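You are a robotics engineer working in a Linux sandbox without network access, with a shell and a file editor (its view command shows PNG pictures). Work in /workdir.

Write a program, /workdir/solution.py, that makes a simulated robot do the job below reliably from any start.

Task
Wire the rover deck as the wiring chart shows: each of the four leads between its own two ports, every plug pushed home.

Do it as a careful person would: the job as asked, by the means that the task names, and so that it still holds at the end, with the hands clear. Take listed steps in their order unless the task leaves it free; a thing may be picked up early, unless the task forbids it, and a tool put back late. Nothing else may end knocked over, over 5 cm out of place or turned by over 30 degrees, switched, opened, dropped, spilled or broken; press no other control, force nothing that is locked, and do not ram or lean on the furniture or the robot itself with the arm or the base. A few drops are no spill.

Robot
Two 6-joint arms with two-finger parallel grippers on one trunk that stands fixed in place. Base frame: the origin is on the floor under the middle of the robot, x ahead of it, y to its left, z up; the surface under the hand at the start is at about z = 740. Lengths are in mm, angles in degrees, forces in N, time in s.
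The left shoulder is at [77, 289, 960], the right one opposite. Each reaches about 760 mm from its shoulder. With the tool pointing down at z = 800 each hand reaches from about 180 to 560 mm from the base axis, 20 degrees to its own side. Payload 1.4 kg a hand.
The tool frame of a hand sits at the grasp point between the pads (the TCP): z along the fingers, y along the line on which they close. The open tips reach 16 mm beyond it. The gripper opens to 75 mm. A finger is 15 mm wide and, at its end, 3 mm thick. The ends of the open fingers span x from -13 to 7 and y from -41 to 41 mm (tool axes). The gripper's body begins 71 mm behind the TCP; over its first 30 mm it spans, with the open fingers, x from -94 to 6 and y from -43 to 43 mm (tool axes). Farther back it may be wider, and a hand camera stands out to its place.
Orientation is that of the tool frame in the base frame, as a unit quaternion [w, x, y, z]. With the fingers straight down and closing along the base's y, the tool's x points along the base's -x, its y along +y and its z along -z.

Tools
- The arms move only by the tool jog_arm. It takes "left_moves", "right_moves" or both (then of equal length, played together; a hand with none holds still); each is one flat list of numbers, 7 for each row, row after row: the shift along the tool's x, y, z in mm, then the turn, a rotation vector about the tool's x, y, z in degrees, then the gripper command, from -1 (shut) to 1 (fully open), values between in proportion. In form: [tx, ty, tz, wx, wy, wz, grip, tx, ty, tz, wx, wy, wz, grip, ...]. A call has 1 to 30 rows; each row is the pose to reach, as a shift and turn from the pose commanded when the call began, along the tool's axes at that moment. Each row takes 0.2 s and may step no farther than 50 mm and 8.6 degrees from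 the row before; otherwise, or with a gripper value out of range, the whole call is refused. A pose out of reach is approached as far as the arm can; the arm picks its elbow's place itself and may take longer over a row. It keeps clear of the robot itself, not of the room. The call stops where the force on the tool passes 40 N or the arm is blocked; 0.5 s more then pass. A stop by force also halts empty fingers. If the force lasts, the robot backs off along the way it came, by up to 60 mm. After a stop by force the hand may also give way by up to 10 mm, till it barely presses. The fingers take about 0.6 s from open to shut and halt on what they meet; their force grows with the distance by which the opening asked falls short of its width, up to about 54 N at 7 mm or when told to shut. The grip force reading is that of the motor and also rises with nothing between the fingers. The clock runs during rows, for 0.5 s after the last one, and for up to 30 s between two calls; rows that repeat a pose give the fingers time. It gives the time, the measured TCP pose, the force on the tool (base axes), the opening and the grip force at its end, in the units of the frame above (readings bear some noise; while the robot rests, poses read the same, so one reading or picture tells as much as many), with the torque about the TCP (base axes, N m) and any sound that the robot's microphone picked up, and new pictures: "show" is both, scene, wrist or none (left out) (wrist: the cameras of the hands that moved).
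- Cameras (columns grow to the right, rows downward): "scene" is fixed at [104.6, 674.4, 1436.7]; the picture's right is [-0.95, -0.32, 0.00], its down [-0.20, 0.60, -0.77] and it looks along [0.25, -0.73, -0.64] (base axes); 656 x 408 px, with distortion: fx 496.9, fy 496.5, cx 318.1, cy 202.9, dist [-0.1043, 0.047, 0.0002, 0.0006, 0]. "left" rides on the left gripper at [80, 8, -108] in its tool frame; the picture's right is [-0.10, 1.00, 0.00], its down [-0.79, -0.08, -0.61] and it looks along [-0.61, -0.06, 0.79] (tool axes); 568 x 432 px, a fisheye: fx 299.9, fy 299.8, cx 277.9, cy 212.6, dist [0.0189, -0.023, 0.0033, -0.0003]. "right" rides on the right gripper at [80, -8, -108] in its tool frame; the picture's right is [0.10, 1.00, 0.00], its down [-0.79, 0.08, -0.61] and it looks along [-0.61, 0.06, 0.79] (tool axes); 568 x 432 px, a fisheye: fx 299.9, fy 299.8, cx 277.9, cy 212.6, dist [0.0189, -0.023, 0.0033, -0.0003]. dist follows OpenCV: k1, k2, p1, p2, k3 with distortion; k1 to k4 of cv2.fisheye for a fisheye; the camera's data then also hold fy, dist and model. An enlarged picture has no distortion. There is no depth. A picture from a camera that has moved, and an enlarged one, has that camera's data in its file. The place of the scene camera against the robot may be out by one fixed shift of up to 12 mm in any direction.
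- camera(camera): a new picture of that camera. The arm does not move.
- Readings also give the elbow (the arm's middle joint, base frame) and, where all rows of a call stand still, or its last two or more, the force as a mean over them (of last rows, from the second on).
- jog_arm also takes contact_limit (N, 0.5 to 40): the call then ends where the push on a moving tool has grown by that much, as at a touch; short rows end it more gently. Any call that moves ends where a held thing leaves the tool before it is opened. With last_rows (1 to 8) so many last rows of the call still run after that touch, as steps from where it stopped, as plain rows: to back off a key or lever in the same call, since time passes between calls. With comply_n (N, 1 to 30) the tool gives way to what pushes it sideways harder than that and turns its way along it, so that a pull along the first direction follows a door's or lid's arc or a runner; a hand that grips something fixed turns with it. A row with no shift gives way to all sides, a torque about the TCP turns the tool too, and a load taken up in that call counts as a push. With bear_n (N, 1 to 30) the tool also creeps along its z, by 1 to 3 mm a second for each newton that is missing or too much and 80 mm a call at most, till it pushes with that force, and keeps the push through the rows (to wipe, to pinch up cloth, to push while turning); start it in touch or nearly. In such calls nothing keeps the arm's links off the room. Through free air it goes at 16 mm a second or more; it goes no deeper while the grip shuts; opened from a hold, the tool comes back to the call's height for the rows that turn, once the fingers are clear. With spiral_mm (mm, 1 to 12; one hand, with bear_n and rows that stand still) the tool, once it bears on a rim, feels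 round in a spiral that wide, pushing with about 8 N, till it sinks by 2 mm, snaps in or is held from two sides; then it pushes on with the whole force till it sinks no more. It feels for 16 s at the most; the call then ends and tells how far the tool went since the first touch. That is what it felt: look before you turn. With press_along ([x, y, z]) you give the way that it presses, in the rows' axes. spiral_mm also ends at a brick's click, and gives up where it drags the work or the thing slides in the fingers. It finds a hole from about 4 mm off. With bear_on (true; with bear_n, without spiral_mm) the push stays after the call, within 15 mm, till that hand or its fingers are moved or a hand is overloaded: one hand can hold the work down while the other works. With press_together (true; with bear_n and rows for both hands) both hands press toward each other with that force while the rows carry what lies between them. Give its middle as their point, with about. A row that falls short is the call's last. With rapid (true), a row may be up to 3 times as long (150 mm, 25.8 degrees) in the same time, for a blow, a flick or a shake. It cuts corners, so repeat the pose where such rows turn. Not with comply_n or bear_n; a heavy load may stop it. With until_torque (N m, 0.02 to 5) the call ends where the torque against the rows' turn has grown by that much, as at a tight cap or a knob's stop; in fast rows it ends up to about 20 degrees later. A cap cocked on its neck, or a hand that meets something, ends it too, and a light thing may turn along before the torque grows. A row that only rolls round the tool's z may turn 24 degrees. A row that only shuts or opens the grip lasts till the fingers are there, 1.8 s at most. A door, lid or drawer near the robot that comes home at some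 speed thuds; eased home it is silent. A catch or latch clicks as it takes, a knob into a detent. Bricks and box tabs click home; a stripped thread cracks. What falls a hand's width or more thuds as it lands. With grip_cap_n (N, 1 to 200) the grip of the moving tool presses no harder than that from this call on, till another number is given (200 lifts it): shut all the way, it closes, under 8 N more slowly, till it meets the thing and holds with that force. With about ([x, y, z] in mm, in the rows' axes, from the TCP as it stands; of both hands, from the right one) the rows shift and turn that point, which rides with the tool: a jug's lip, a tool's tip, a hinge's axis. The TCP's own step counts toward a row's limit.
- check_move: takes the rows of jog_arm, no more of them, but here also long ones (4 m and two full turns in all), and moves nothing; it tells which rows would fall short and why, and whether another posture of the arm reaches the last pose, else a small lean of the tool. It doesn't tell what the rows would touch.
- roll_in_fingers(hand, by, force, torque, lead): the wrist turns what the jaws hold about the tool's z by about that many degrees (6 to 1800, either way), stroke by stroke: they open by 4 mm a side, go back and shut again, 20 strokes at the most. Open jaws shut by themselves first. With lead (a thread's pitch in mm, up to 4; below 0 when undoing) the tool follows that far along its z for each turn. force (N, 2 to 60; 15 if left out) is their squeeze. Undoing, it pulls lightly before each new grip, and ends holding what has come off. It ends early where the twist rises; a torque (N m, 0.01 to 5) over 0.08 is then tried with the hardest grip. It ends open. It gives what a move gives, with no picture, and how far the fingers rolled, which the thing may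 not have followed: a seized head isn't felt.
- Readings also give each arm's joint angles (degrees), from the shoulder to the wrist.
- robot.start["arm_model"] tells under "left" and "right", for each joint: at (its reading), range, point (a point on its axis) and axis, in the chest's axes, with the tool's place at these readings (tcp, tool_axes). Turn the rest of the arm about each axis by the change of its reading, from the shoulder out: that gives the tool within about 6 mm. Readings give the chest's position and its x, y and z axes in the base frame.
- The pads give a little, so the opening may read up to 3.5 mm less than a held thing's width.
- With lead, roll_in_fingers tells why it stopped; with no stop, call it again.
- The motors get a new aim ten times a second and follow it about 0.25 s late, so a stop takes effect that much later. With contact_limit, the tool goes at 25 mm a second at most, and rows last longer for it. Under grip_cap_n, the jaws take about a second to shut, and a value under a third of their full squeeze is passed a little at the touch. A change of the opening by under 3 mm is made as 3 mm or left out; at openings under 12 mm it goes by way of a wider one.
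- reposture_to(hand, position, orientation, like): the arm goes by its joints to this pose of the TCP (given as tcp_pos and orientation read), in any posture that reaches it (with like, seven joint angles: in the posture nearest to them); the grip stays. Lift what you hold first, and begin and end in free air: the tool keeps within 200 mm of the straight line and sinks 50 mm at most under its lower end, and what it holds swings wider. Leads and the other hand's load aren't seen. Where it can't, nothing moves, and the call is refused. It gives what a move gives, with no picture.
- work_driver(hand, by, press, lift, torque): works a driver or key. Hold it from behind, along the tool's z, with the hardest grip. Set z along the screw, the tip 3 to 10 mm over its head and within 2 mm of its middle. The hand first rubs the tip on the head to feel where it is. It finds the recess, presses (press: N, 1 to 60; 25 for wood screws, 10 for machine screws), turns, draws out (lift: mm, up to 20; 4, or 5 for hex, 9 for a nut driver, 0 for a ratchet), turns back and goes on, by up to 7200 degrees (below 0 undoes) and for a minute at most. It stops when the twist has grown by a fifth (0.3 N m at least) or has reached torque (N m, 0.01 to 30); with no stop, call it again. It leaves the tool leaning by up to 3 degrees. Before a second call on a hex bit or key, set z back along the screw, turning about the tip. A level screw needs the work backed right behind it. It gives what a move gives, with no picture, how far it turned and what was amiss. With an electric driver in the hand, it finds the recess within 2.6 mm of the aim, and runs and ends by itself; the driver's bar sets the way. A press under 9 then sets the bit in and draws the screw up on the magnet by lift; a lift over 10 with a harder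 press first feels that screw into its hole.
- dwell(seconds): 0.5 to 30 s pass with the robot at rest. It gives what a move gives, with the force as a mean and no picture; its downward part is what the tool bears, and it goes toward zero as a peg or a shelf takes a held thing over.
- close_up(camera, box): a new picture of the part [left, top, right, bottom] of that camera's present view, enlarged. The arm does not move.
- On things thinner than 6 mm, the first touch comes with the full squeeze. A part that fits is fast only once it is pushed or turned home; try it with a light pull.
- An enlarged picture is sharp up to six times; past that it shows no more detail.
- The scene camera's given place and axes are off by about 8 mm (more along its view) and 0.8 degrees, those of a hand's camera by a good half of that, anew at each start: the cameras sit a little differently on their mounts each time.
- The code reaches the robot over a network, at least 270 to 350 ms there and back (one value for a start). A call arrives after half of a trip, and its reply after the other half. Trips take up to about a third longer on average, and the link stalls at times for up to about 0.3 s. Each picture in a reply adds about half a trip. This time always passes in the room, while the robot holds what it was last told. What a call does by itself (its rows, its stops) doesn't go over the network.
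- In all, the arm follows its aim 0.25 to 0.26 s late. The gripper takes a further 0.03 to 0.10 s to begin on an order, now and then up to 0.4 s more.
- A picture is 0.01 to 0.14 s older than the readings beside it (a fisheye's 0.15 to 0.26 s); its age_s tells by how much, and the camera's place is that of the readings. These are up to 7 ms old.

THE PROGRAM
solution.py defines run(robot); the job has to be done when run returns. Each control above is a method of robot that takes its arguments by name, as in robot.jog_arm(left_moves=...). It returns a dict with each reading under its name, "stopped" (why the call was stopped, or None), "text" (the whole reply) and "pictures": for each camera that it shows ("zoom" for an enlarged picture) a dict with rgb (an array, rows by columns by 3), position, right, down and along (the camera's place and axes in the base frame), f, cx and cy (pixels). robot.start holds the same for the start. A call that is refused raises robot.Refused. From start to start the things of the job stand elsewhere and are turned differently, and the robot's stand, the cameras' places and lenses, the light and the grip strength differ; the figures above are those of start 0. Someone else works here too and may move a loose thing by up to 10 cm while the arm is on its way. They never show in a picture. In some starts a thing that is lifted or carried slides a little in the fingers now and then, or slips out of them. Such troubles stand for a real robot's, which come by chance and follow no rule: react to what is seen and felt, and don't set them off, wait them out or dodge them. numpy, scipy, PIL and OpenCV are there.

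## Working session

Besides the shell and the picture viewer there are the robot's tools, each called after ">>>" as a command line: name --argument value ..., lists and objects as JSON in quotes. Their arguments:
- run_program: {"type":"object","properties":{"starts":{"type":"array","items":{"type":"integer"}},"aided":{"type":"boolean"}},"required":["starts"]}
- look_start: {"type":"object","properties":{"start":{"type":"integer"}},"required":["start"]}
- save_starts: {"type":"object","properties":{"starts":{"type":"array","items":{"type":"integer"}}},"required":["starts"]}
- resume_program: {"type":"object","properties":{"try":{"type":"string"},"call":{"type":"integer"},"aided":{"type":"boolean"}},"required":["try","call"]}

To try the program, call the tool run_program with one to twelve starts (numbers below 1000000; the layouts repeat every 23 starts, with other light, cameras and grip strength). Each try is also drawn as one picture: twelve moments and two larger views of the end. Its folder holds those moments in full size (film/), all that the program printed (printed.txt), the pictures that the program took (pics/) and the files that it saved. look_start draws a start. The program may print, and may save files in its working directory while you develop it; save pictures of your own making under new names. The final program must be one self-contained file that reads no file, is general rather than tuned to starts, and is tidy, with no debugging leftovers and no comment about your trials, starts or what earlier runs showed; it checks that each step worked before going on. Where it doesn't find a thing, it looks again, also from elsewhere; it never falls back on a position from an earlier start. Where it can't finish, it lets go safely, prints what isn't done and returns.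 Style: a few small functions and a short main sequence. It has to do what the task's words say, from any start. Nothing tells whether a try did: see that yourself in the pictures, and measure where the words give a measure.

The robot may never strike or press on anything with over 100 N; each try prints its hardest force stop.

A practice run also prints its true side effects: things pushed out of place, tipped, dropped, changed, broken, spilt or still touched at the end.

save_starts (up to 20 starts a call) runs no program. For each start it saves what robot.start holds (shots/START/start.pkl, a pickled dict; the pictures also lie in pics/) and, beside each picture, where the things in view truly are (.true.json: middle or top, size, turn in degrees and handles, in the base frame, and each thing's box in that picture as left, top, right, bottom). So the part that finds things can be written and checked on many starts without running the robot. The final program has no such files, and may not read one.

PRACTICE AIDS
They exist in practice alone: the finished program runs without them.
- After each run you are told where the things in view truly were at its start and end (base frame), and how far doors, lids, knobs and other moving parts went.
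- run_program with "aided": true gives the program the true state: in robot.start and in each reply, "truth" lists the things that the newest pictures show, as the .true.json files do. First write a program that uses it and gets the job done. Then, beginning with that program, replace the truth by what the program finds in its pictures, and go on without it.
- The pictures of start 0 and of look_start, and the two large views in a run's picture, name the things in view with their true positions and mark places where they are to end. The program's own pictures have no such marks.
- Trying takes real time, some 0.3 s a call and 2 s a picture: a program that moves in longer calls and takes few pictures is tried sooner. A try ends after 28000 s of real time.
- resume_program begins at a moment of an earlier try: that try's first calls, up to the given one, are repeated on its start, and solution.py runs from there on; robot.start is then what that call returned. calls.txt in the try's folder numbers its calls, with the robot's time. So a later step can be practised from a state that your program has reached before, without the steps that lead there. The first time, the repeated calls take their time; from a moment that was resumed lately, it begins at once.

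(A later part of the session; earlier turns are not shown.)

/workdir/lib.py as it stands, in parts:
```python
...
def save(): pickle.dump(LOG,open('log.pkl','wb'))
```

>>> run_program --starts '[518,519,520,521,522,523,524,525,526,527,528]' --aided false

```text
start 518: the program ran to its end; ended at 790 s after 374 calls; force stops 0; side effects: none; picture: runs/055_start518/film.png
truly, at the start (base frame, mm): red deck lead middle [252.0, 186.0, 743.0]; red plug middle [282.0, 79.0, 746.0], turned -153.0 degrees; red plug middle [323.0, 99.0, 746.0], turned -153.0 degrees; blue deck lead middle [421.0, 227.0, 743.0]; blue plug middle [413.0, 116.0, 746.0], turned -172.0 degrees; blue plug middle [459.0, 123.0, 746.0], turned -172.0 degrees; green deck lead middle [399.0, -298.0, 743.0]; green plug middle [403.0, -184.0, 746.0], turned -14.0 degrees; green plug middle [447.0, -194.0, 746.0], turned -14.0 degrees; yellow deck lead middle [315.0, -236.0, 743.0]; yellow plug middle [275.0, -119.0, 747.0], turned 8.0 degrees; yellow plug middle [321.0, -113.0, 747.0], turned 8.0 degrees; wiring chart middle [739.0, -149.0, 873.0], turned -84.0 degrees
truly, at the end (base frame, mm): red deck lead middle [365.0, 131.0, 759.0]; red plug middle [466.0, 50.0, 776.0], turned -90.0 degrees; red plug middle [466.0, 212.0, 776.0], turned -90.0 degrees; blue deck lead middle [364.0, 47.0, 759.0]; blue plug middle [466.0, -30.0, 776.0], turned -90.0 degrees; blue plug middle [466.0, 125.0, 776.0], turned -89.0 degrees; green deck lead middle [364.0, -148.0, 758.0]; green plug middle [468.0, -70.0, 776.0], turned -90.0 degrees; green plug middle [468.0, -222.0, 776.0], turned -90.0 degrees; yellow deck lead middle [358.0, -210.0, 758.0]; yellow plug middle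 [468.0, -110.0, 776.0], turned -90.0 degrees; yellow plug middle [468.0, -310.0, 776.0], turned -90.0 degrees; gps receiver middle [410.0, 470.0, 748.0], turned -90.0 degrees; teal mailer right inner wall middle [374.0, 567.0, 741.0], turned to 0.0 degrees (shut 90.0, open 0.0); teal mailer right wall top middle [374.0, 599.0, 741.0], turned to 0.0 degrees (shut 90.0, open 0.0); teal mailer right front ear middle [291.0, 641.0, 741.0], turned to -0.0 degrees (shut 90.0, open 0.0)
truly, parts that move: teal mailer right inner wall turns from 90 (shut) to 0 (open) degrees: 0 at the start, 0 to 0 on the way, 0 at the end; teal mailer right wall top turns from 90 (shut) to 0 (open) degrees: 0 at the start, 0 to 0 on the way, 0 at the end; teal mailer right front ear turns from 90 (shut) to 0 (open) degrees: -0 at the start, -0 to -0 on the way, -0 at the end; teal mailer right outer wall turns from 90 (shut) to 0 (open) degrees: -0 at the start, -0 to -0 on the way, -0 at the end
Trying again: something keeps the fingers from the blue plug

start 519: the program ran to its end; ended at 1274 s after 597 calls; force stops 0; side effects: none; picture: runs/055_start519/film.png
truly, at the start (base frame, mm): red deck lead middle [356.0, 208.0, 744.0]; red plug middle [286.0, 121.0, 746.0], turned 156.0 degrees; red plug middle [329.0, 100.0, 746.0], turned 154.0 degrees; blue deck lead middle [380.0, 238.0, 746.0]; blue plug middle [414.0, 131.0, 746.0], turned -150.0 degrees; blue plug middle [453.0, 154.0, 746.0], turned -150.0 degrees; green deck lead middle [434.0, -225.0, 743.0]; green plug middle [417.0, -112.0, 746.0], turned -3.0 degrees; green plug middle [463.0, -114.0, 746.0], turned -3.0 degrees; yellow deck lead middle [339.0, -211.0, 743.0]; yellow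 plug middle [264.0, -113.0, 747.0], turned 27.0 degrees; yellow plug middle [305.0, -93.0, 747.0], turned 27.0 degrees
truly, at the end (base frame, mm): red deck lead middle [369.0, 232.0, 757.0]; red plug middle [466.0, 150.0, 776.0], turned -90.0 degrees; red plug middle [466.0, 312.0, 776.0], turned -88.0 degrees; blue deck lead middle [366.0, 157.0, 757.0]; blue plug middle [466.0, 70.0, 776.0], turned -89.0 degrees; blue plug middle [465.0, 225.0, 776.0], turned -90.0 degrees; green deck lead middle [363.0, -44.0, 759.0]; green plug middle [468.0, 30.0, 776.0], turned -90.0 degrees; green plug middle [468.0, -122.0, 776.0], turned -91.0 degrees; yellow deck lead middle [358.0, -109.0, 758.0]; yellow plug middle [468.0, -10.0, 776.0], turned -90.0 degrees; yellow plug middle [468.0, -210.0, 776.0], turned -91.0 degrees; gps receiver middle [410.0, 570.0, 748.0], turned -90.0 degrees; teal mailer right inner wall middle [373.0, 667.0, 741.0], turned to 0.0 degrees (shut 90.0, open 0.0); teal mailer right wall top middle [373.0, 699.0, 741.0], turned to 0.0 degrees (shut 90.0, open 0.0); teal mailer right front ear middle [291.0, 741.0, 741.0], turned to -0.0 degrees (shut 90.0, open 0.0)
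truly, parts that move: teal mailer right inner wall turns from 90 (shut) to 0 (open) degrees: 0 at the start, 0 to 0 on the way, 0 at the end; teal mailer right wall top turns from 90 (shut) to 0 (open) degrees: 0 at the start, 0 to 0 on the way, 0 at the end; teal mailer right front ear turns from 90 (shut) to 0 (open) degrees: -0 at the start, -0 to -0 on the way, -0 at the end; teal mailer right outer wall turns from 90 (shut) to 0 (open) degrees: -0 at the start, -0 to -0 on the way, -0 at the end
Trying again: the fingers missed the blue cord
Trying again: the fingers did not close on the blue plug alone
Trying again: the blue plug sits badly in the fingers

start 520: the program ran to its end; ended at 724 s after 335 calls; force stops 0; side effects: none; picture: runs/055_start520/film.png
truly, at the start (base frame, mm): red deck lead middle [362.0, 31.0, 743.0]; red plug middle [373.0, -80.0, 746.0], turned -163.0 degrees; red plug middle [417.0, -66.0, 746.0], turned -163.0 degrees; blue deck lead middle [430.0, 130.0, 743.0]; blue plug middle [413.0, 19.0, 746.0], turned -177.0 degrees; blue plug middle [459.0, 22.0, 746.0], turned -177.0 degrees; green deck lead middle [440.0, -276.0, 743.0]; green plug middle [449.0, -162.0, 746.0], turned -16.0 degrees; green plug middle [493.0, -175.0, 746.0], turned -16.0 degrees; yellow deck lead middle [336.0, -328.0, 743.0]; yellow plug middle [310.0, -208.0, 747.0], turned 1.0 degrees; yellow plug middle [356.0, -206.0, 747.0], turned 1.0 degrees
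truly, at the end (base frame, mm): red deck lead middle [415.0, 74.0, 758.0]; red plug middle [516.0, 0.0, 776.0], turned -89.0 degrees; red plug middle [516.0, 162.0, 776.0], turned -89.0 degrees; blue deck lead middle [427.0, 23.0, 760.0]; blue plug middle [516.0, -80.0, 776.0], turned -91.0 degrees; blue plug middle [516.0, 75.0, 776.0], turned -90.0 degrees; green deck lead middle [414.0, -196.0, 759.0]; green plug middle [518.0, -120.0, 776.0], turned -90.0 degrees; green plug middle [518.0, -272.0, 776.0], turned -90.0 degrees; yellow deck lead middle [408.0, -261.0, 758.0]; yellow plug middle [518.0, -160.0, 776.0], turned -90.0 degrees; yellow plug middle [518.0, -360.0, 776.0], turned -90.0 degrees; gps receiver middle [460.0, 420.0, 748.0], turned -90.0 degrees; teal mailer right inner wall middle [424.0, 517.0, 741.0], turned to 0.0 degrees (shut 90.0, open 0.0); teal mailer right wall top middle [424.0, 549.0, 741.0], turned to 0.0 degrees (shut 90.0, open 0.0); teal mailer right front ear middle [341.0, 591.0, 741.0], turned to -0.0 degrees (shut 90.0, open 0.0)
truly, parts that move: teal mailer right inner wall turns from 90 (shut) to 0 (open) degrees: 0 at the start, 0 to 0 on the way, 0 at the end; teal mailer right wall top turns from 90 (shut) to 0 (open) degrees: 0 at the start, 0 to 0 on the way, 0 at the end; teal mailer right front ear turns from 90 (shut) to 0 (open) degrees: -0 at the start, -0 to -0 on the way, -0 at the end; teal mailer right outer wall turns from 90 (shut) to 0 (open) degrees: -0 at the start, -0 to -0 on the way, -0 at the end; teal mailer right back ear turns from 90 (shut) to 0 (open) degrees: 0 at the start, 0 to 0 on the way, 0 at the end

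start 521: the program ran to its end; ended at 787 s after 352 calls; force stops 0; side effects: none; picture: runs/055_start521/film.png
truly, at the start (base frame, mm): red deck lead middle [438.0, 107.0, 743.0]; red plug middle [414.0, 14.0, 746.0], turned 154.0 degrees; red plug middle [456.0, -6.0, 746.0], turned 154.0 degrees; blue deck lead middle [498.0, 201.0, 743.0]; blue plug middle [458.0, 97.0, 746.0], turned 171.0 degrees; blue plug middle [503.0, 90.0, 746.0], turned 171.0 degrees; green deck lead middle [480.0, -203.0, 743.0]; green plug middle [421.0, -105.0, 746.0], turned 19.0 degrees; green plug middle [465.0, -90.0, 746.0], turned 19.0 degrees; yellow deck lead middle [374.0, -172.0, 743.0]; yellow plug middle [315.0, -64.0, 747.0], turned 18.0 degrees; yellow plug middle [359.0, -50.0, 747.0], turned 18.0 degrees
truly, at the end (base frame, mm): red deck lead middle [423.0, 159.0, 760.0]; red plug middle [516.0, 100.0, 776.0], turned -90.0 degrees; red plug middle [516.0, 262.0, 776.0], turned -89.0 degrees; blue deck lead middle [430.0, 103.0, 764.0]; blue plug middle [516.0, 175.0, 776.0], turned -90.0 degrees; blue plug middle [516.0, 20.0, 776.0], turned -90.0 degrees; green deck lead middle [414.0, -98.0, 758.0]; green plug middle [518.0, -20.0, 776.0], turned -90.0 degrees; green plug middle [518.0, -172.0, 776.0], turned -90.0 degrees; yellow deck lead middle [408.0, -160.0, 758.0]; yellow plug middle [518.0, -60.0, 776.0], turned -90.0 degrees; yellow plug middle [518.0, -260.0, 776.0], turned -90.0 degrees; gps receiver middle [460.0, 520.0, 748.0], turned -90.0 degrees; teal mailer right inner wall middle [423.0, 617.0, 741.0], turned to 0.0 degrees (shut 90.0, open 0.0); teal mailer right wall top middle [423.0, 649.0, 741.0],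 turned to 0.0 degrees (shut 90.0, open 0.0); teal mailer right front ear middle [341.0, 691.0, 741.0], turned to -0.0 degrees (shut 90.0, open 0.0)
truly, parts that move: teal mailer right inner wall turns from 90 (shut) to 0 (open) degrees: 0 at the start, 0 to 0 on the way, 0 at the end; teal mailer right wall top turns from 90 (shut) to 0 (open) degrees: 0 at the start, 0 to 0 on the way, 0 at the end; teal mailer right front ear turns from 90 (shut) to 0 (open) degrees: -0 at the start, -0 to -0 on the way, -0 at the end

start 522: the program ran to its end; ended at 676 s after 317 calls; force stops 0; side effects: none; picture: runs/055_start522/film.png
truly, at the start (base frame, mm): red deck lead middle [272.0, 155.0, 743.0]; red plug middle [244.0, 47.0, 746.0], turned 177.0 degrees; red plug middle [290.0, 44.0, 746.0], turned 177.0 degrees; blue deck lead middle [359.0, 251.0, 743.0]; blue plug middle [382.0, 142.0, 746.0], turned -156.0 degrees; blue plug middle [424.0, 161.0, 746.0], turned -156.0 degrees; green deck lead middle [453.0, -113.0, 743.0]; green plug middle [398.0, -13.0, 746.0], turned 17.0 degrees; green plug middle [442.0, 0.0, 746.0], turned 17.0 degrees; yellow deck lead middle [279.0, -201.0, 743.0]; yellow plug middle [266.0, -79.0, 747.0], turned -5.0 degrees; yellow plug middle [312.0, -83.0, 747.0], turned -5.0 degrees
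truly, at the end (base frame, mm): red deck lead middle [365.0, 179.0, 759.0]; red plug middle [466.0, 100.0, 776.0], turned -89.0 degrees; red plug middle [466.0, 262.0, 776.0], turned -89.0 degrees; blue deck lead middle [364.0, 98.0, 758.0]; blue plug middle [466.0, 20.0, 776.0], turned -89.0 degrees; blue plug middle [466.0, 175.0, 776.0], turned -89.0 degrees; green deck lead middle [363.0, -95.0, 759.0]; green plug middle [468.0, -20.0, 776.0], turned -90.0 degrees; green plug middle [468.0, -172.0, 776.0], turned -90.0 degrees; yellow deck lead middle [358.0, -160.0, 758.0]; yellow plug middle [468.0, -60.0, 776.0], turned -90.0 degrees; yellow plug middle [468.0, -260.0, 776.0], turned -91.0 degrees; gps receiver middle [410.0, 520.0, 748.0], turned -90.0 degrees; teal mailer right inner wall middle [374.0, 617.0, 741.0], turned to 0.0 degrees (shut 90.0, open 0.0); teal mailer right wall top middle [374.0, 649.0, 741.0], turned to 0.0 degrees (shut 90.0, open 0.0); teal mailer right front ear middle [291.0, 691.0, 741.0], turned to -0.0 degrees (shut 90.0, open 0.0)
truly, parts that move: teal mailer right inner wall turns from 90 (shut) to 0 (open) degrees: 0 at the start, 0 to 0 on the way, 0 at the end; teal mailer right wall top turns from 90 (shut) to 0 (open) degrees: 0 at the start, 0 to 0 on the way, 0 at the end; teal mailer right front ear turns from 90 (shut) to 0 (open) degrees: -0 at the start, -0 to -0 on the way, -0 at the end; teal mailer right outer wall turns from 90 (shut) to 0 (open) degrees: -0 at the start, -0 to -0 on the way, -0 at the end

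start 523: the program ran to its end; ended at 694 s after 326 calls; force stops 0; side effects: none; picture: runs/055_start523/film.png
truly, at the start (base frame, mm): red deck lead middle [301.0, 285.0, 743.0]; red plug middle [341.0, 181.0, 746.0], turned -147.0 degrees; red plug middle [379.0, 206.0, 746.0], turned -147.0 degrees; blue deck lead middle [494.0, 205.0, 743.0]; blue plug middle [435.0, 110.0, 746.0], turned 160.0 degrees; blue plug middle [478.0, 95.0, 746.0], turned 160.0 degrees; green deck lead middle [440.0, -99.0, 743.0]; green plug middle [443.0, 15.0, 746.0], turned -13.0 degrees; green plug middle [488.0, 4.0, 746.0], turned -13.0 degrees; yellow deck lead middle [306.0, -251.0, 743.0]; yellow plug middle [316.0, -128.0, 747.0], turned -15.0 degrees; yellow plug middle [360.0, -140.0, 747.0], turned -15.0 degrees
truly, at the end (base frame, mm): red deck lead middle [415.0, 182.0, 759.0]; red plug middle [516.0, 100.0, 776.0], turned -90.0 degrees; red plug middle [516.0, 262.0, 776.0], turned -90.0 degrees; blue deck lead middle [414.0, 98.0, 758.0]; blue plug middle [516.0, 20.0, 776.0], turned -91.0 degrees; blue plug middle [516.0, 175.0, 776.0], turned -89.0 degrees; green deck lead middle [414.0, -96.0, 759.0]; green plug middle [518.0, -20.0, 776.0], turned -90.0 degrees; green plug middle [519.0, -172.0, 776.0], turned -90.0 degrees; yellow deck lead middle [408.0, -160.0, 758.0]; yellow plug middle [518.0, -60.0, 776.0], turned -90.0 degrees; yellow plug middle [518.0, -260.0, 776.0], turned -90.0 degrees; gps receiver middle [460.0, 520.0, 748.0], turned -90.0 degrees; teal mailer right inner wall middle [423.0, 617.0, 741.0], turned to 0.0 degrees (shut 90.0, open 0.0); teal mailer right wall top middle [423.0, 649.0, 741.0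], turned to 0.0 degrees (shut 90.0, open 0.0); teal mailer right front ear middle [341.0, 691.0, 741.0], turned to -0.0 degrees (shut 90.0, open 0.0)
truly, parts that move: teal mailer right inner wall turns from 90 (shut) to 0 (open) degrees: 0 at the start, 0 to 0 on the way, 0 at the end; teal mailer right wall top turns from 90 (shut) to 0 (open) degrees: 0 at the start, 0 to 0 on the way, 0 at the end; teal mailer right front ear turns from 90 (shut) to 0 (open) degrees: -0 at the start, -0 to -0 on the way, -0 at the end

start 524: the program ran to its end; ended at 748 s after 355 calls; force stops 0; side effects: none; picture: runs/055_start524/film.png
truly, at the start (base frame, mm): red deck lead middle [312.0, 280.0, 743.0]; red plug middle [319.0, 169.0, 746.0], turned -165.0 degrees; red plug middle [363.0, 181.0, 746.0], turned -165.0 degrees; blue deck lead middle [493.0, 203.0, 743.0]; blue plug middle [417.0, 121.0, 746.0], turned 149.0 degrees; blue plug middle [457.0, 97.0, 746.0], turned 149.0 degrees; green deck lead middle [530.0, -104.0, 743.0]; green plug middle [458.0, -16.0, 746.0], turned 28.0 degrees; green plug middle [499.0, 5.0, 746.0], turned 28.0 degrees; yellow deck lead middle [267.0, -114.0, 740.0]; yellow plug middle [311.0, 1.0, 747.0], turned -32.0 degrees; yellow plug middle [350.0, -23.0, 747.0], turned -32.0 degrees
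truly, at the end (base frame, mm): red deck lead middle [415.0, 232.0, 759.0]; red plug middle [516.0, 150.0, 776.0], turned -90.0 degrees; red plug middle [516.0, 312.0, 776.0], turned -90.0 degrees; blue deck lead middle [419.0, 154.0, 760.0]; blue plug middle [516.0, 70.0, 776.0], turned -90.0 degrees; blue plug middle [516.0, 225.0, 776.0], turned -89.0 degrees; green deck lead middle [426.0, -45.0, 759.0]; green plug middle [518.0, -122.0, 776.0], turned -91.0 degrees; green plug middle [518.0, 30.0, 776.0], turned -89.0 degrees; yellow deck lead middle [408.0, -110.0, 758.0]; yellow plug middle [518.0, -10.0, 776.0], turned -90.0 degrees; yellow plug middle [518.0, -210.0, 776.0], turned -90.0 degrees; gps receiver middle [460.0, 570.0, 748.0], turned -90.0 degrees; teal mailer right inner wall middle [423.0, 667.0, 741.0], turned to 0.0 degrees (shut 90.0, open 0.0); teal mailer right wall top middle [423.0, 699.0, 741.0], turned to 0.0 degrees (shut 90.0, open 0.0)
truly, parts that move: teal mailer right inner wall turns from 90 (shut) to 0 (open) degrees: 0 at the start, 0 to 0 on the way, 0 at the end; teal mailer right wall top turns from 90 (shut) to 0 (open) degrees: 0 at the start, 0 to 0 on the way, 0 at the end

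start 525: the program ran to its end; ended at 717 s after 332 calls; force stops 0; side effects: none; picture: runs/055_start525/film.png
truly, at the start (base frame, mm): red deck lead middle [304.0, 281.0, 743.0]; red plug middle [338.0, 174.0, 746.0], turned -150.0 degrees; red plug middle [378.0, 197.0, 746.0], turned -150.0 degrees; blue deck lead middle [478.0, 204.0, 743.0]; blue plug middle [431.0, 103.0, 746.0], turned 167.0 degrees; blue plug middle [476.0, 93.0, 746.0], turned 167.0 degrees; green deck lead middle [442.0, -152.0, 744.0]; green plug middle [473.0, -43.0, 746.0], turned -27.0 degrees; green plug middle [513.0, -63.0, 746.0], turned -28.0 degrees; yellow deck lead middle [382.0, -186.0, 744.0]; yellow plug middle [312.0, -80.0, 747.0], turned 24.0 degrees; yellow plug middle [357.0, -71.0, 747.0], turned 26.0 degrees
truly, at the end (base frame, mm): red deck lead middle [415.0, 181.0, 759.0]; red plug middle [516.0, 100.0, 776.0], turned -90.0 degrees; red plug middle [516.0, 262.0, 776.0], turned -90.0 degrees; blue deck lead middle [414.0, 98.0, 758.0]; blue plug middle [516.0, 20.0, 776.0], turned -90.0 degrees; blue plug middle [516.0, 175.0, 776.0], turned -90.0 degrees; green deck lead middle [439.0, -124.0, 765.0]; green plug middle [518.0, -20.0, 776.0], turned 91.0 degrees; green plug middle [519.0, -172.0, 776.0], turned 90.0 degrees; yellow deck lead middle [414.0, -147.0, 761.0]; yellow plug middle [518.0, -60.0, 776.0], turned -90.0 degrees; yellow plug middle [518.0, -259.0, 776.0], turned -92.0 degrees; gps receiver middle [460.0, 520.0, 748.0], turned -90.0 degrees; teal mailer right inner wall middle [423.0, 617.0, 741.0], turned to 0.0 degrees (shut 90.0, open 0.0); teal mailer right wall top middle [423.0, 649.0, 741.0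], turned to 0.0 degrees (shut 90.0, open 0.0); teal mailer right front ear middle [341.0, 691.0, 741.0], turned to -0.0 degrees (shut 90.0, open 0.0)
truly, parts that move: teal mailer right inner wall turns from 90 (shut) to 0 (open) degrees: 0 at the start, 0 to 0 on the way, 0 at the end; teal mailer right wall top turns from 90 (shut) to 0 (open) degrees: 0 at the start, 0 to 0 on the way, 0 at the end; teal mailer right front ear turns from 90 (shut) to 0 (open) degrees: -0 at the start, -0 to -0 on the way, -0 at the end

start 526: the program ran to its end; ended at 716 s after 324 calls; force stops 0; side effects: none; picture: runs/055_start526/film.png
truly, at the start (base frame, mm): red deck lead middle [276.0, 28.0, 743.0]; red plug middle [283.0, -83.0, 746.0], turned -165.0 degrees; red plug middle [327.0, -71.0, 746.0], turned -165.0 degrees; blue deck lead middle [378.0, 45.0, 743.0]; blue plug middle [373.0, -66.0, 746.0], turned -171.0 degrees; blue plug middle [418.0, -59.0, 746.0], turned -171.0 degrees; green deck lead middle [396.0, -296.0, 743.0]; green plug middle [404.0, -182.0, 746.0], turned -16.0 degrees; green plug middle [448.0, -194.0, 746.0], turned -16.0 degrees; yellow deck lead middle [252.0, -290.0, 743.0]; yellow plug middle [271.0, -169.0, 747.0], turned -20.0 degrees; yellow plug middle [314.0, -184.0, 747.0], turned -20.0 degrees; wiring chart middle [761.0, -152.0, 873.0], turned -81.0 degrees
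truly, at the end (base frame, mm): red deck lead middle [365.0, 79.0, 759.0]; red plug middle [466.0, -1.0, 776.0], turned -88.0 degrees; red plug middle [466.0, 162.0, 776.0], turned -89.0 degrees; blue deck lead middle [364.0, -3.0, 758.0]; blue plug middle [466.0, -80.0, 776.0], turned -90.0 degrees; blue plug middle [466.0, 75.0, 776.0], turned -89.0 degrees; green deck lead middle [364.0, -196.0, 759.0]; green plug middle [468.0, -120.0, 776.0], turned -90.0 degrees; green plug middle [468.0, -272.0, 776.0], turned -90.0 degrees; yellow deck lead middle [358.0, -260.0, 758.0]; yellow plug middle [468.0, -160.0, 776.0], turned -90.0 degrees; yellow plug middle [468.0, -360.0, 776.0], turned -90.0 degrees; gps receiver middle [410.0, 420.0, 748.0], turned -90.0 degrees; teal mailer right inner wall middle [374.0, 517.0, 741.0], turned to 0.0 degrees (shut 90.0, open 0.0); teal mailer right wall top middle [374.0, 549.0, 741.0], turned to 0.0 degrees (shut 90.0, open 0.0); teal mailer right front ear middle [291.0, 591.0, 741.0], turned to -0.0 degrees (shut 90.0, open 0.0)
truly, parts that move: teal mailer right inner wall turns from 90 (shut) to 0 (open) degrees: 0 at the start, 0 to 0 on the way, 0 at the end; teal mailer right wall top turns from 90 (shut) to 0 (open) degrees: 0 at the start, 0 to 0 on the way, 0 at the end; teal mailer right front ear turns from 90 (shut) to 0 (open) degrees: -0 at the start, -0 to -0 on the way, -0 at the end; teal mailer right outer wall turns from 90 (shut) to 0 (open) degrees: -0 at the start, -0 to -0 on the way, -0 at the end

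start 527: the program ran to its end; ended at 732 s after 333 calls; force stops 0; side effects: none; picture: runs/055_start527/film.png
truly, at the start (base frame, mm): red deck lead middle [396.0, 159.0, 743.0]; red plug middle [337.0, 64.0, 746.0], turned 160.0 degrees; red plug middle [380.0, 48.0, 746.0], turned 160.0 degrees; blue deck lead middle [483.0, 121.0, 743.0]; blue plug middle [453.0, 13.0, 746.0], turned 176.0 degrees; blue plug middle [499.0, 10.0, 746.0], turned 176.0 degrees; green deck lead middle [440.0, -247.0, 743.0]; green plug middle [448.0, -134.0, 746.0], turned -16.0 degrees; green plug middle [492.0, -146.0, 746.0], turned -16.0 degrees; yellow deck lead middle [326.0, -173.0, 743.0]; yellow plug middle [328.0, -50.0, 747.0], turned -12.0 degrees; yellow plug middle [373.0, -59.0, 747.0], turned -12.0 degrees
truly, at the end (base frame, mm): red deck lead middle [415.0, 181.0, 759.0]; red plug middle [516.0, 100.0, 776.0], turned -90.0 degrees; red plug middle [516.0, 262.0, 776.0], turned -90.0 degrees; blue deck lead middle [414.0, 98.0, 758.0]; blue plug middle [516.0, 20.0, 776.0], turned -90.0 degrees; blue plug middle [516.0, 175.0, 776.0], turned -90.0 degrees; green deck lead middle [414.0, -98.0, 758.0]; green plug middle [518.0, -20.0, 776.0], turned -90.0 degrees; green plug middle [518.0, -172.0, 776.0], turned -90.0 degrees; yellow deck lead middle [408.0, -160.0, 758.0]; yellow plug middle [518.0, -60.0, 776.0], turned -90.0 degrees; yellow plug middle [518.0, -260.0, 776.0], turned -90.0 degrees; gps receiver middle [460.0, 520.0, 748.0], turned -90.0 degrees; teal mailer right inner wall middle [423.0, 617.0, 741.0], turned to 0.0 degrees (shut 90.0, open 0.0); teal mailer right wall top middle [423.0, 649.0, 741.0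], turned to 0.0 degrees (shut 90.0, open 0.0); teal mailer right front ear middle [341.0, 691.0, 741.0], turned to -0.0 degrees (shut 90.0, open 0.0)
truly, parts that move: teal mailer right inner wall turns from 90 (shut) to 0 (open) degrees: 0 at the start, 0 to 0 on the way, 0 at the end; teal mailer right wall top turns from 90 (shut) to 0 (open) degrees: 0 at the start, 0 to 0 on the way, 0 at the end; teal mailer right front ear turns from 90 (shut) to 0 (open) degrees: -0 at the start, -0 to -0 on the way, -0 at the end

start 528: the program ran to its end; ended at 760 s after 367 calls; force stops 1, the hardest at 40 N; side effects: none; picture: runs/055_start528/film.png
truly, at the start (base frame, mm): red deck lead middle [417.0, 136.0, 743.0]; red plug middle [366.0, 38.0, 746.0], turned 163.0 degrees; red plug middle [410.0, 24.0, 746.0], turned 163.0 degrees; blue deck lead middle [458.0, 286.0, 743.0]; blue plug middle [466.0, 174.0, 746.0], turned -164.0 degrees; blue plug middle [510.0, 187.0, 746.0], turned -164.0 degrees; green deck lead middle [463.0, -169.0, 743.0]; green plug middle [427.0, -60.0, 746.0], turned 7.0 degrees; green plug middle [472.0, -55.0, 746.0], turned 7.0 degrees; yellow deck lead middle [289.0, -173.0, 742.0]; yellow plug middle [330.0, -57.0, 747.0], turned -30.0 degrees; yellow plug middle [369.0, -81.0, 747.0], turned -30.0 degrees
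truly, at the end (base frame, mm): red deck lead middle [415.0, 181.0, 758.0]; red plug middle [516.0, 100.0, 776.0], turned -90.0 degrees; red plug middle [516.0, 262.0, 776.0], turned -90.0 degrees; blue deck lead middle [414.0, 98.0, 759.0]; blue plug middle [516.0, 21.0, 776.0], turned -90.0 degrees; blue plug middle [516.0, 175.0, 776.0], turned -89.0 degrees; green deck lead middle [413.0, -95.0, 759.0]; green plug middle [518.0, -20.0, 776.0], turned -89.0 degrees; green plug middle [518.0, -172.0, 776.0], turned -90.0 degrees; yellow deck lead middle [408.0, -159.0, 758.0]; yellow plug middle [518.0, -60.0, 776.0], turned -90.0 degrees; yellow plug middle [518.0, -259.0, 776.0], turned -91.0 degrees; gps receiver middle [460.0, 520.0, 748.0], turned -90.0 degrees; teal mailer right inner wall middle [423.0, 617.0, 741.0], turned to 0.0 degrees (shut 90.0, open 0.0); teal mailer right wall top middle [423.0, 649.0, 741.0], turned to 0.0 degrees (shut 90.0, open 0.0); teal mailer right front ear middle [341.0, 691.0, 741.0], turned to -0.0 degrees (shut 90.0, open 0.0)
truly, parts that move: teal mailer right inner wall turns from 90 (shut) to 0 (open) degrees: 0 at the start, 0 to 0 on the way, 0 at the end; teal mailer right wall top turns from 90 (shut) to 0 (open) degrees: 0 at the start, 0 to 0 on the way, 0 at the end; teal mailer right front ear turns from 90 (shut) to 0 (open) degrees: -0 at the start, -0 to -0 on the way, -0 at the end; teal mailer right outer wall turns from 90 (shut) to 0 (open) degrees: -0 at the start, -0 to -0 on the way, -0 at the end
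Trying again: the fingers did not close on the blue plug alone
```

```bash
cd /workdir && md5sum solution.py final_054.py && ls runs/055_start519 && ls runs/055_start519/pics | sort -n | tail -20 && cat runs/055_start519/printed.txt | tail -40 && cat build.sh
```

```text
784716f8e4e20d580dcadfa9f63fd9d6  solution.py
784716f8e4e20d580dcadfa9f63fd9d6  final_054.py
calls.txt
film
film.png
pics
printed.txt
solution.py
631_zoom.json
631_zoom.png
637_zoom.json
637_zoom.png
640_zoom.json
640_zoom.png
643_zoom.json
643_zoom.png
645_zoom.json
645_zoom.png
647_zoom.json
647_zoom.png
650_zoom.json
650_zoom.png
652_zoom.json
652_zoom.png
654_zoom.json
654_zoom.png
656_zoom.json
656_zoom.png
Trying again: the fingers missed the blue cord
Trying again: the fingers did not close on the blue plug alone
Trying again: the blue plug sits badly in the fingers
cat src/[a-y]_*.py > full_src.py
grep -v '# DEV$' full_src.py > main.py
if [ "$1" = final ]; then cp main.py solution.py; else cat full_src.py src/z_dev.py $1 > solution.py; fi
if [ -n "$2" ]; then echo "_STATE = '$(base64 -w0 $2)'" >> solution.py; fi
```

```bash
cd /workdir && python3 -c "
from PIL import Image
import glob,os
fs=sorted(glob.glob('runs/055_start519/pics/*_zoom.png'),key=lambda f:int(os.path.basename(f).split('_')[0]))[-8:]
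ims=[Image.open(f).convert('RGB') for f in fs]
print([(os.path.basename(f),i.size) for f,i in zip(fs,ims)])
w,h=ims[0].size
s=480/w
W,H=int(w*s),int(h*s)
M=Image.new('RGB',(W*4,H*2))
for k,i in enumerate(ims): M.paste(i.resize((W,H)),((k%4)*W,(k//4)*H))
M.save('/tmp/m519.png')
"; tail -80 runs/055_start519/calls.txt | cut -c1-220
```

```text
[('640_zoom.png', (568, 568)), ('643_zoom.png', (568, 568)), ('645_zoom.png', (568, 568)), ('647_zoom.png', (568, 568)), ('650_zoom.png', (568, 568)), ('652_zoom.png', (568, 568)), ('654_zoom.png', (568, 568)), ('656_zoom.png', (568, 568))]
518 1096.0 s jog_arm
519 1099.6 s jog_arm
520 1100.0 s close_up
521 1102.7 s jog_arm
522 1103.0 s close_up
523 1107.0 s jog_arm
524 1108.5 s jog_arm
525 1110.2 s jog_arm
526 1110.5 s close_up
527 1117.7 s jog_arm
528 1122.0 s jog_arm
529 1122.3 s close_up
530 1124.9 s jog_arm
531 1126.8 s jog_arm
532 1127.2 s close_up
533 1129.5 s jog_arm
534 1133.8 s jog_arm
535 1140.7 s jog_arm
536 1141.9 s jog_arm
537 1144.6 s jog_arm
538 1146.0 s jog_arm
539 1147.5 s jog_arm
540 1151.6 s jog_arm
541 1152.0 s close_up
542 1154.6 s jog_arm
543 1154.9 s close_up
544 1158.5 s jog_arm
545 1158.8 s close_up
546 1163.5 s jog_arm
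547 1163.8 s camera
548 1164.5 s close_up
549 1165.1 s check_move
550 1168.6 s jog_arm
551 1169.0 s close_up
552 1170.2 s check_move
553 1170.6 s check_move
554 1177.2 s jog_arm
555 1177.6 s close_up
556 1180.1 s jog_arm
557 1180.5 s close_up
558 1184.0 s jog_arm
559 1185.4 s jog_arm
560 1187.5 s jog_arm
561 1187.8 s close_up
562 1195.0 s jog_arm
563 1196.1 s jog_arm
564 1196.5 s close_up
565 1199.0 s jog_arm
566 1200.8 s jog_arm
567 1201.2 s close_up
568 1203.6 s jog_arm
569 1207.8 s jog_arm
570 1214.9 s jog_arm
571 1216.2 s jog_arm
572 1216.5 s close_up
573 1219.5 s jog_arm
574 1222.1 s jog_arm
575 1223.6 s jog_arm
576 1225.1 s jog_arm
577 1230.0 s jog_arm
578 1230.3 s close_up
579 1234.9 s jog_arm
580 1238.6 s jog_arm
581 1239.0 s close_up
582 1241.4 s jog_arm
583 1241.8 s close_up
584 1244.2 s jog_arm
585 1244.6 s close_up
586 1247.3 s jog_arm
587 1247.6 s close_up
588 1254.3 s jog_arm
589 1259.2 s jog_arm
590 1259.5 s close_up
591 1262.4 s jog_arm
592 1262.7 s close_up
593 1265.4 s jog_arm
594 1265.7 s close_up
595 1268.4 s jog_arm
596 1268.7 s close_up
597 1274.0 s jog_arm
```

View /tmp/m519.png

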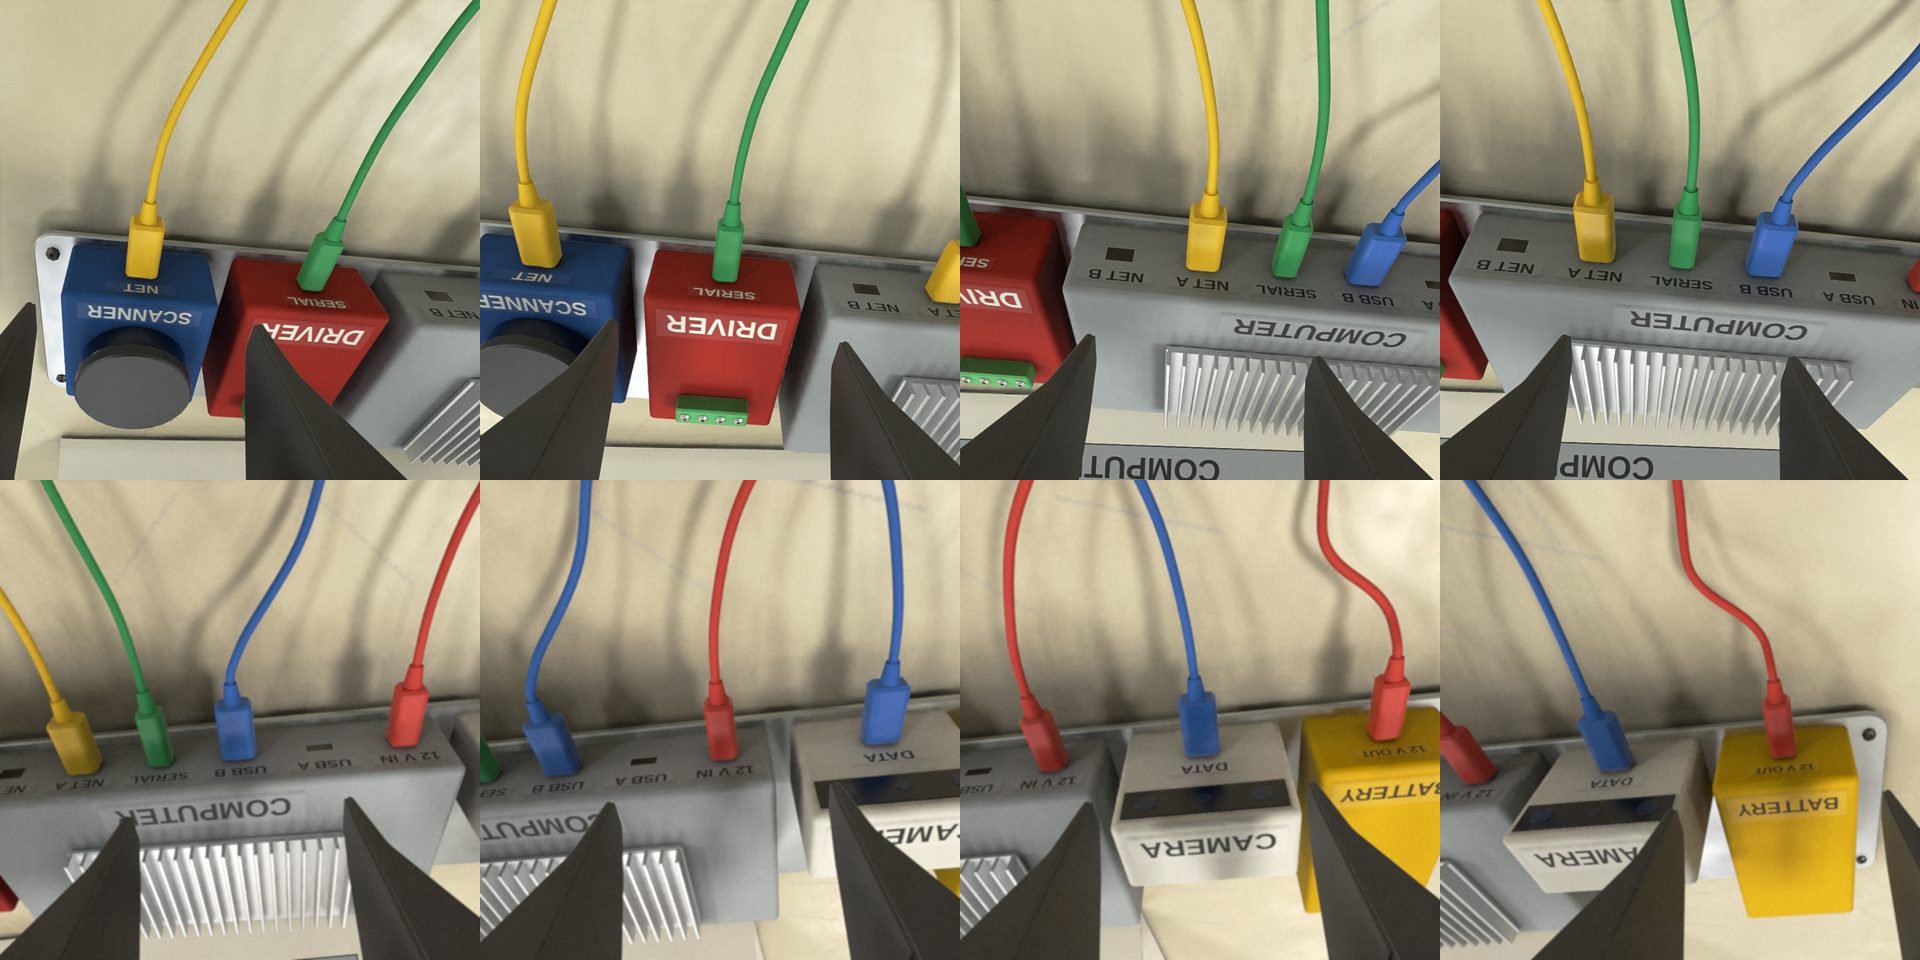

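```bash
cd /workdir && python3 -c "
from PIL import Image
a=Image.open('runs/055_start519/pics/654_zoom.png').convert('RGB').crop((220,200,350,360)).resize((780,960),Image.LANCZOS)
b=Image.open('runs/055_start519/pics/652_zoom.png').convert('RGB').crop((420,190,550,350)).resize((780,960),Image.LANCZOS)
M=Image.new('RGB',(1560,960));M.paste(a,(0,0));M.paste(b,(780,0));M.save('/tmp/z519.png')
"; grep -n "^def " solution.py | tail -50; grep -n -i "click\|snap" solution.py
```

```text
719:def sight_plug(view, colour, guesses, reach):
735:def sight_again(view, colour, plug, reach, turns=(0, -15, 15)):
742:def at_height(view, plug, point, height):
748:def level(plug):
754:def roll_of(plug):
760:def on_its_side(colour, plug):
786:def take_turn(arms, arm):
792:def nearest_first(arms, y):
796:def in_reach(arm, hand, above=60):
804:def seen_on(view, colour, port, point):
811:def add_plugs(arm, view, colour, plugs, wired):
827:def free_ports(colour, wired):
831:def find_plugs(arms, colour, wired):
849:def tried_on(plug, tried):
854:def pair_up(plugs, ports, tried):
861:def go_over(arms, point, height):
873:def other_leads(view, colour, points, own):
880:def look_down(arms, colour, plug):
889:def is_clear(hand, opening, wired, margin):
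903:def can_push(grip, port, wired, margin):
932:def ways_in(arms, colour, port, wired, roll=0):
943:def ways_over(arms, colour, roll):
950:def free_spots(colour, plug, others, wired, clutter):
969:def choose_grip(arms, colour, plug, port, wired, cover, spots, failed):
993:def follow(view, colour, plug):
1008:def pulls(view, colour, plug, tried):
1030:def tug(arms, colour, plug, wired, tried):
1063:def close_on(grip, least, most):
1070:def pick(grip, plug, exact):
1087:def lift(arm, crossing):
1094:def check_hold(grip, view):
1106:def let_go(grip):
1114:def lay_down(grip, spot):
1120:def port_view(arm, port):
1126:def hover(arm, port, hand):
1140:def at_port(grip, port):
1148:def press(arm, aims, rapid=False):
1154:def enter(grip, aim):
1167:def push(grip, forces, askew=(0, 0, 0)):
1175:def push_home(grip, port, pushes, most_out):
1188:def seat(grip, port, wired):
1205:def plug_in(grip, port, wired):
1218:def inspect(arms, port, wired):
1237:def handling(arms, grip, port, spot, wired):
1253:def reseat(arms, port, wired, tried):
1271:def next_job(arms, colour, pairs, clutter, wired, tried):
1288:def wire_next(arms, colour, wired, tried):
1310:def not_home(wired, tried):
1315:def wire_all(arms, wired, tried):
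1339:def run(robot):
285:        self.opening, self.anchored, self.snapped = 75, None, False
377:            for sound in re.findall("snap|pop", reply["text"].partition("heard:")[2].partition("\n")[0]):
378:                self.snapped = sound == "snap"
1065:    grip.arm.snapped = False
1176:    """Pushes harder and harder till the plug snaps in. Tells whether its nose has stayed in the hole."""
1177:    while not grip.arm.snapped:
```

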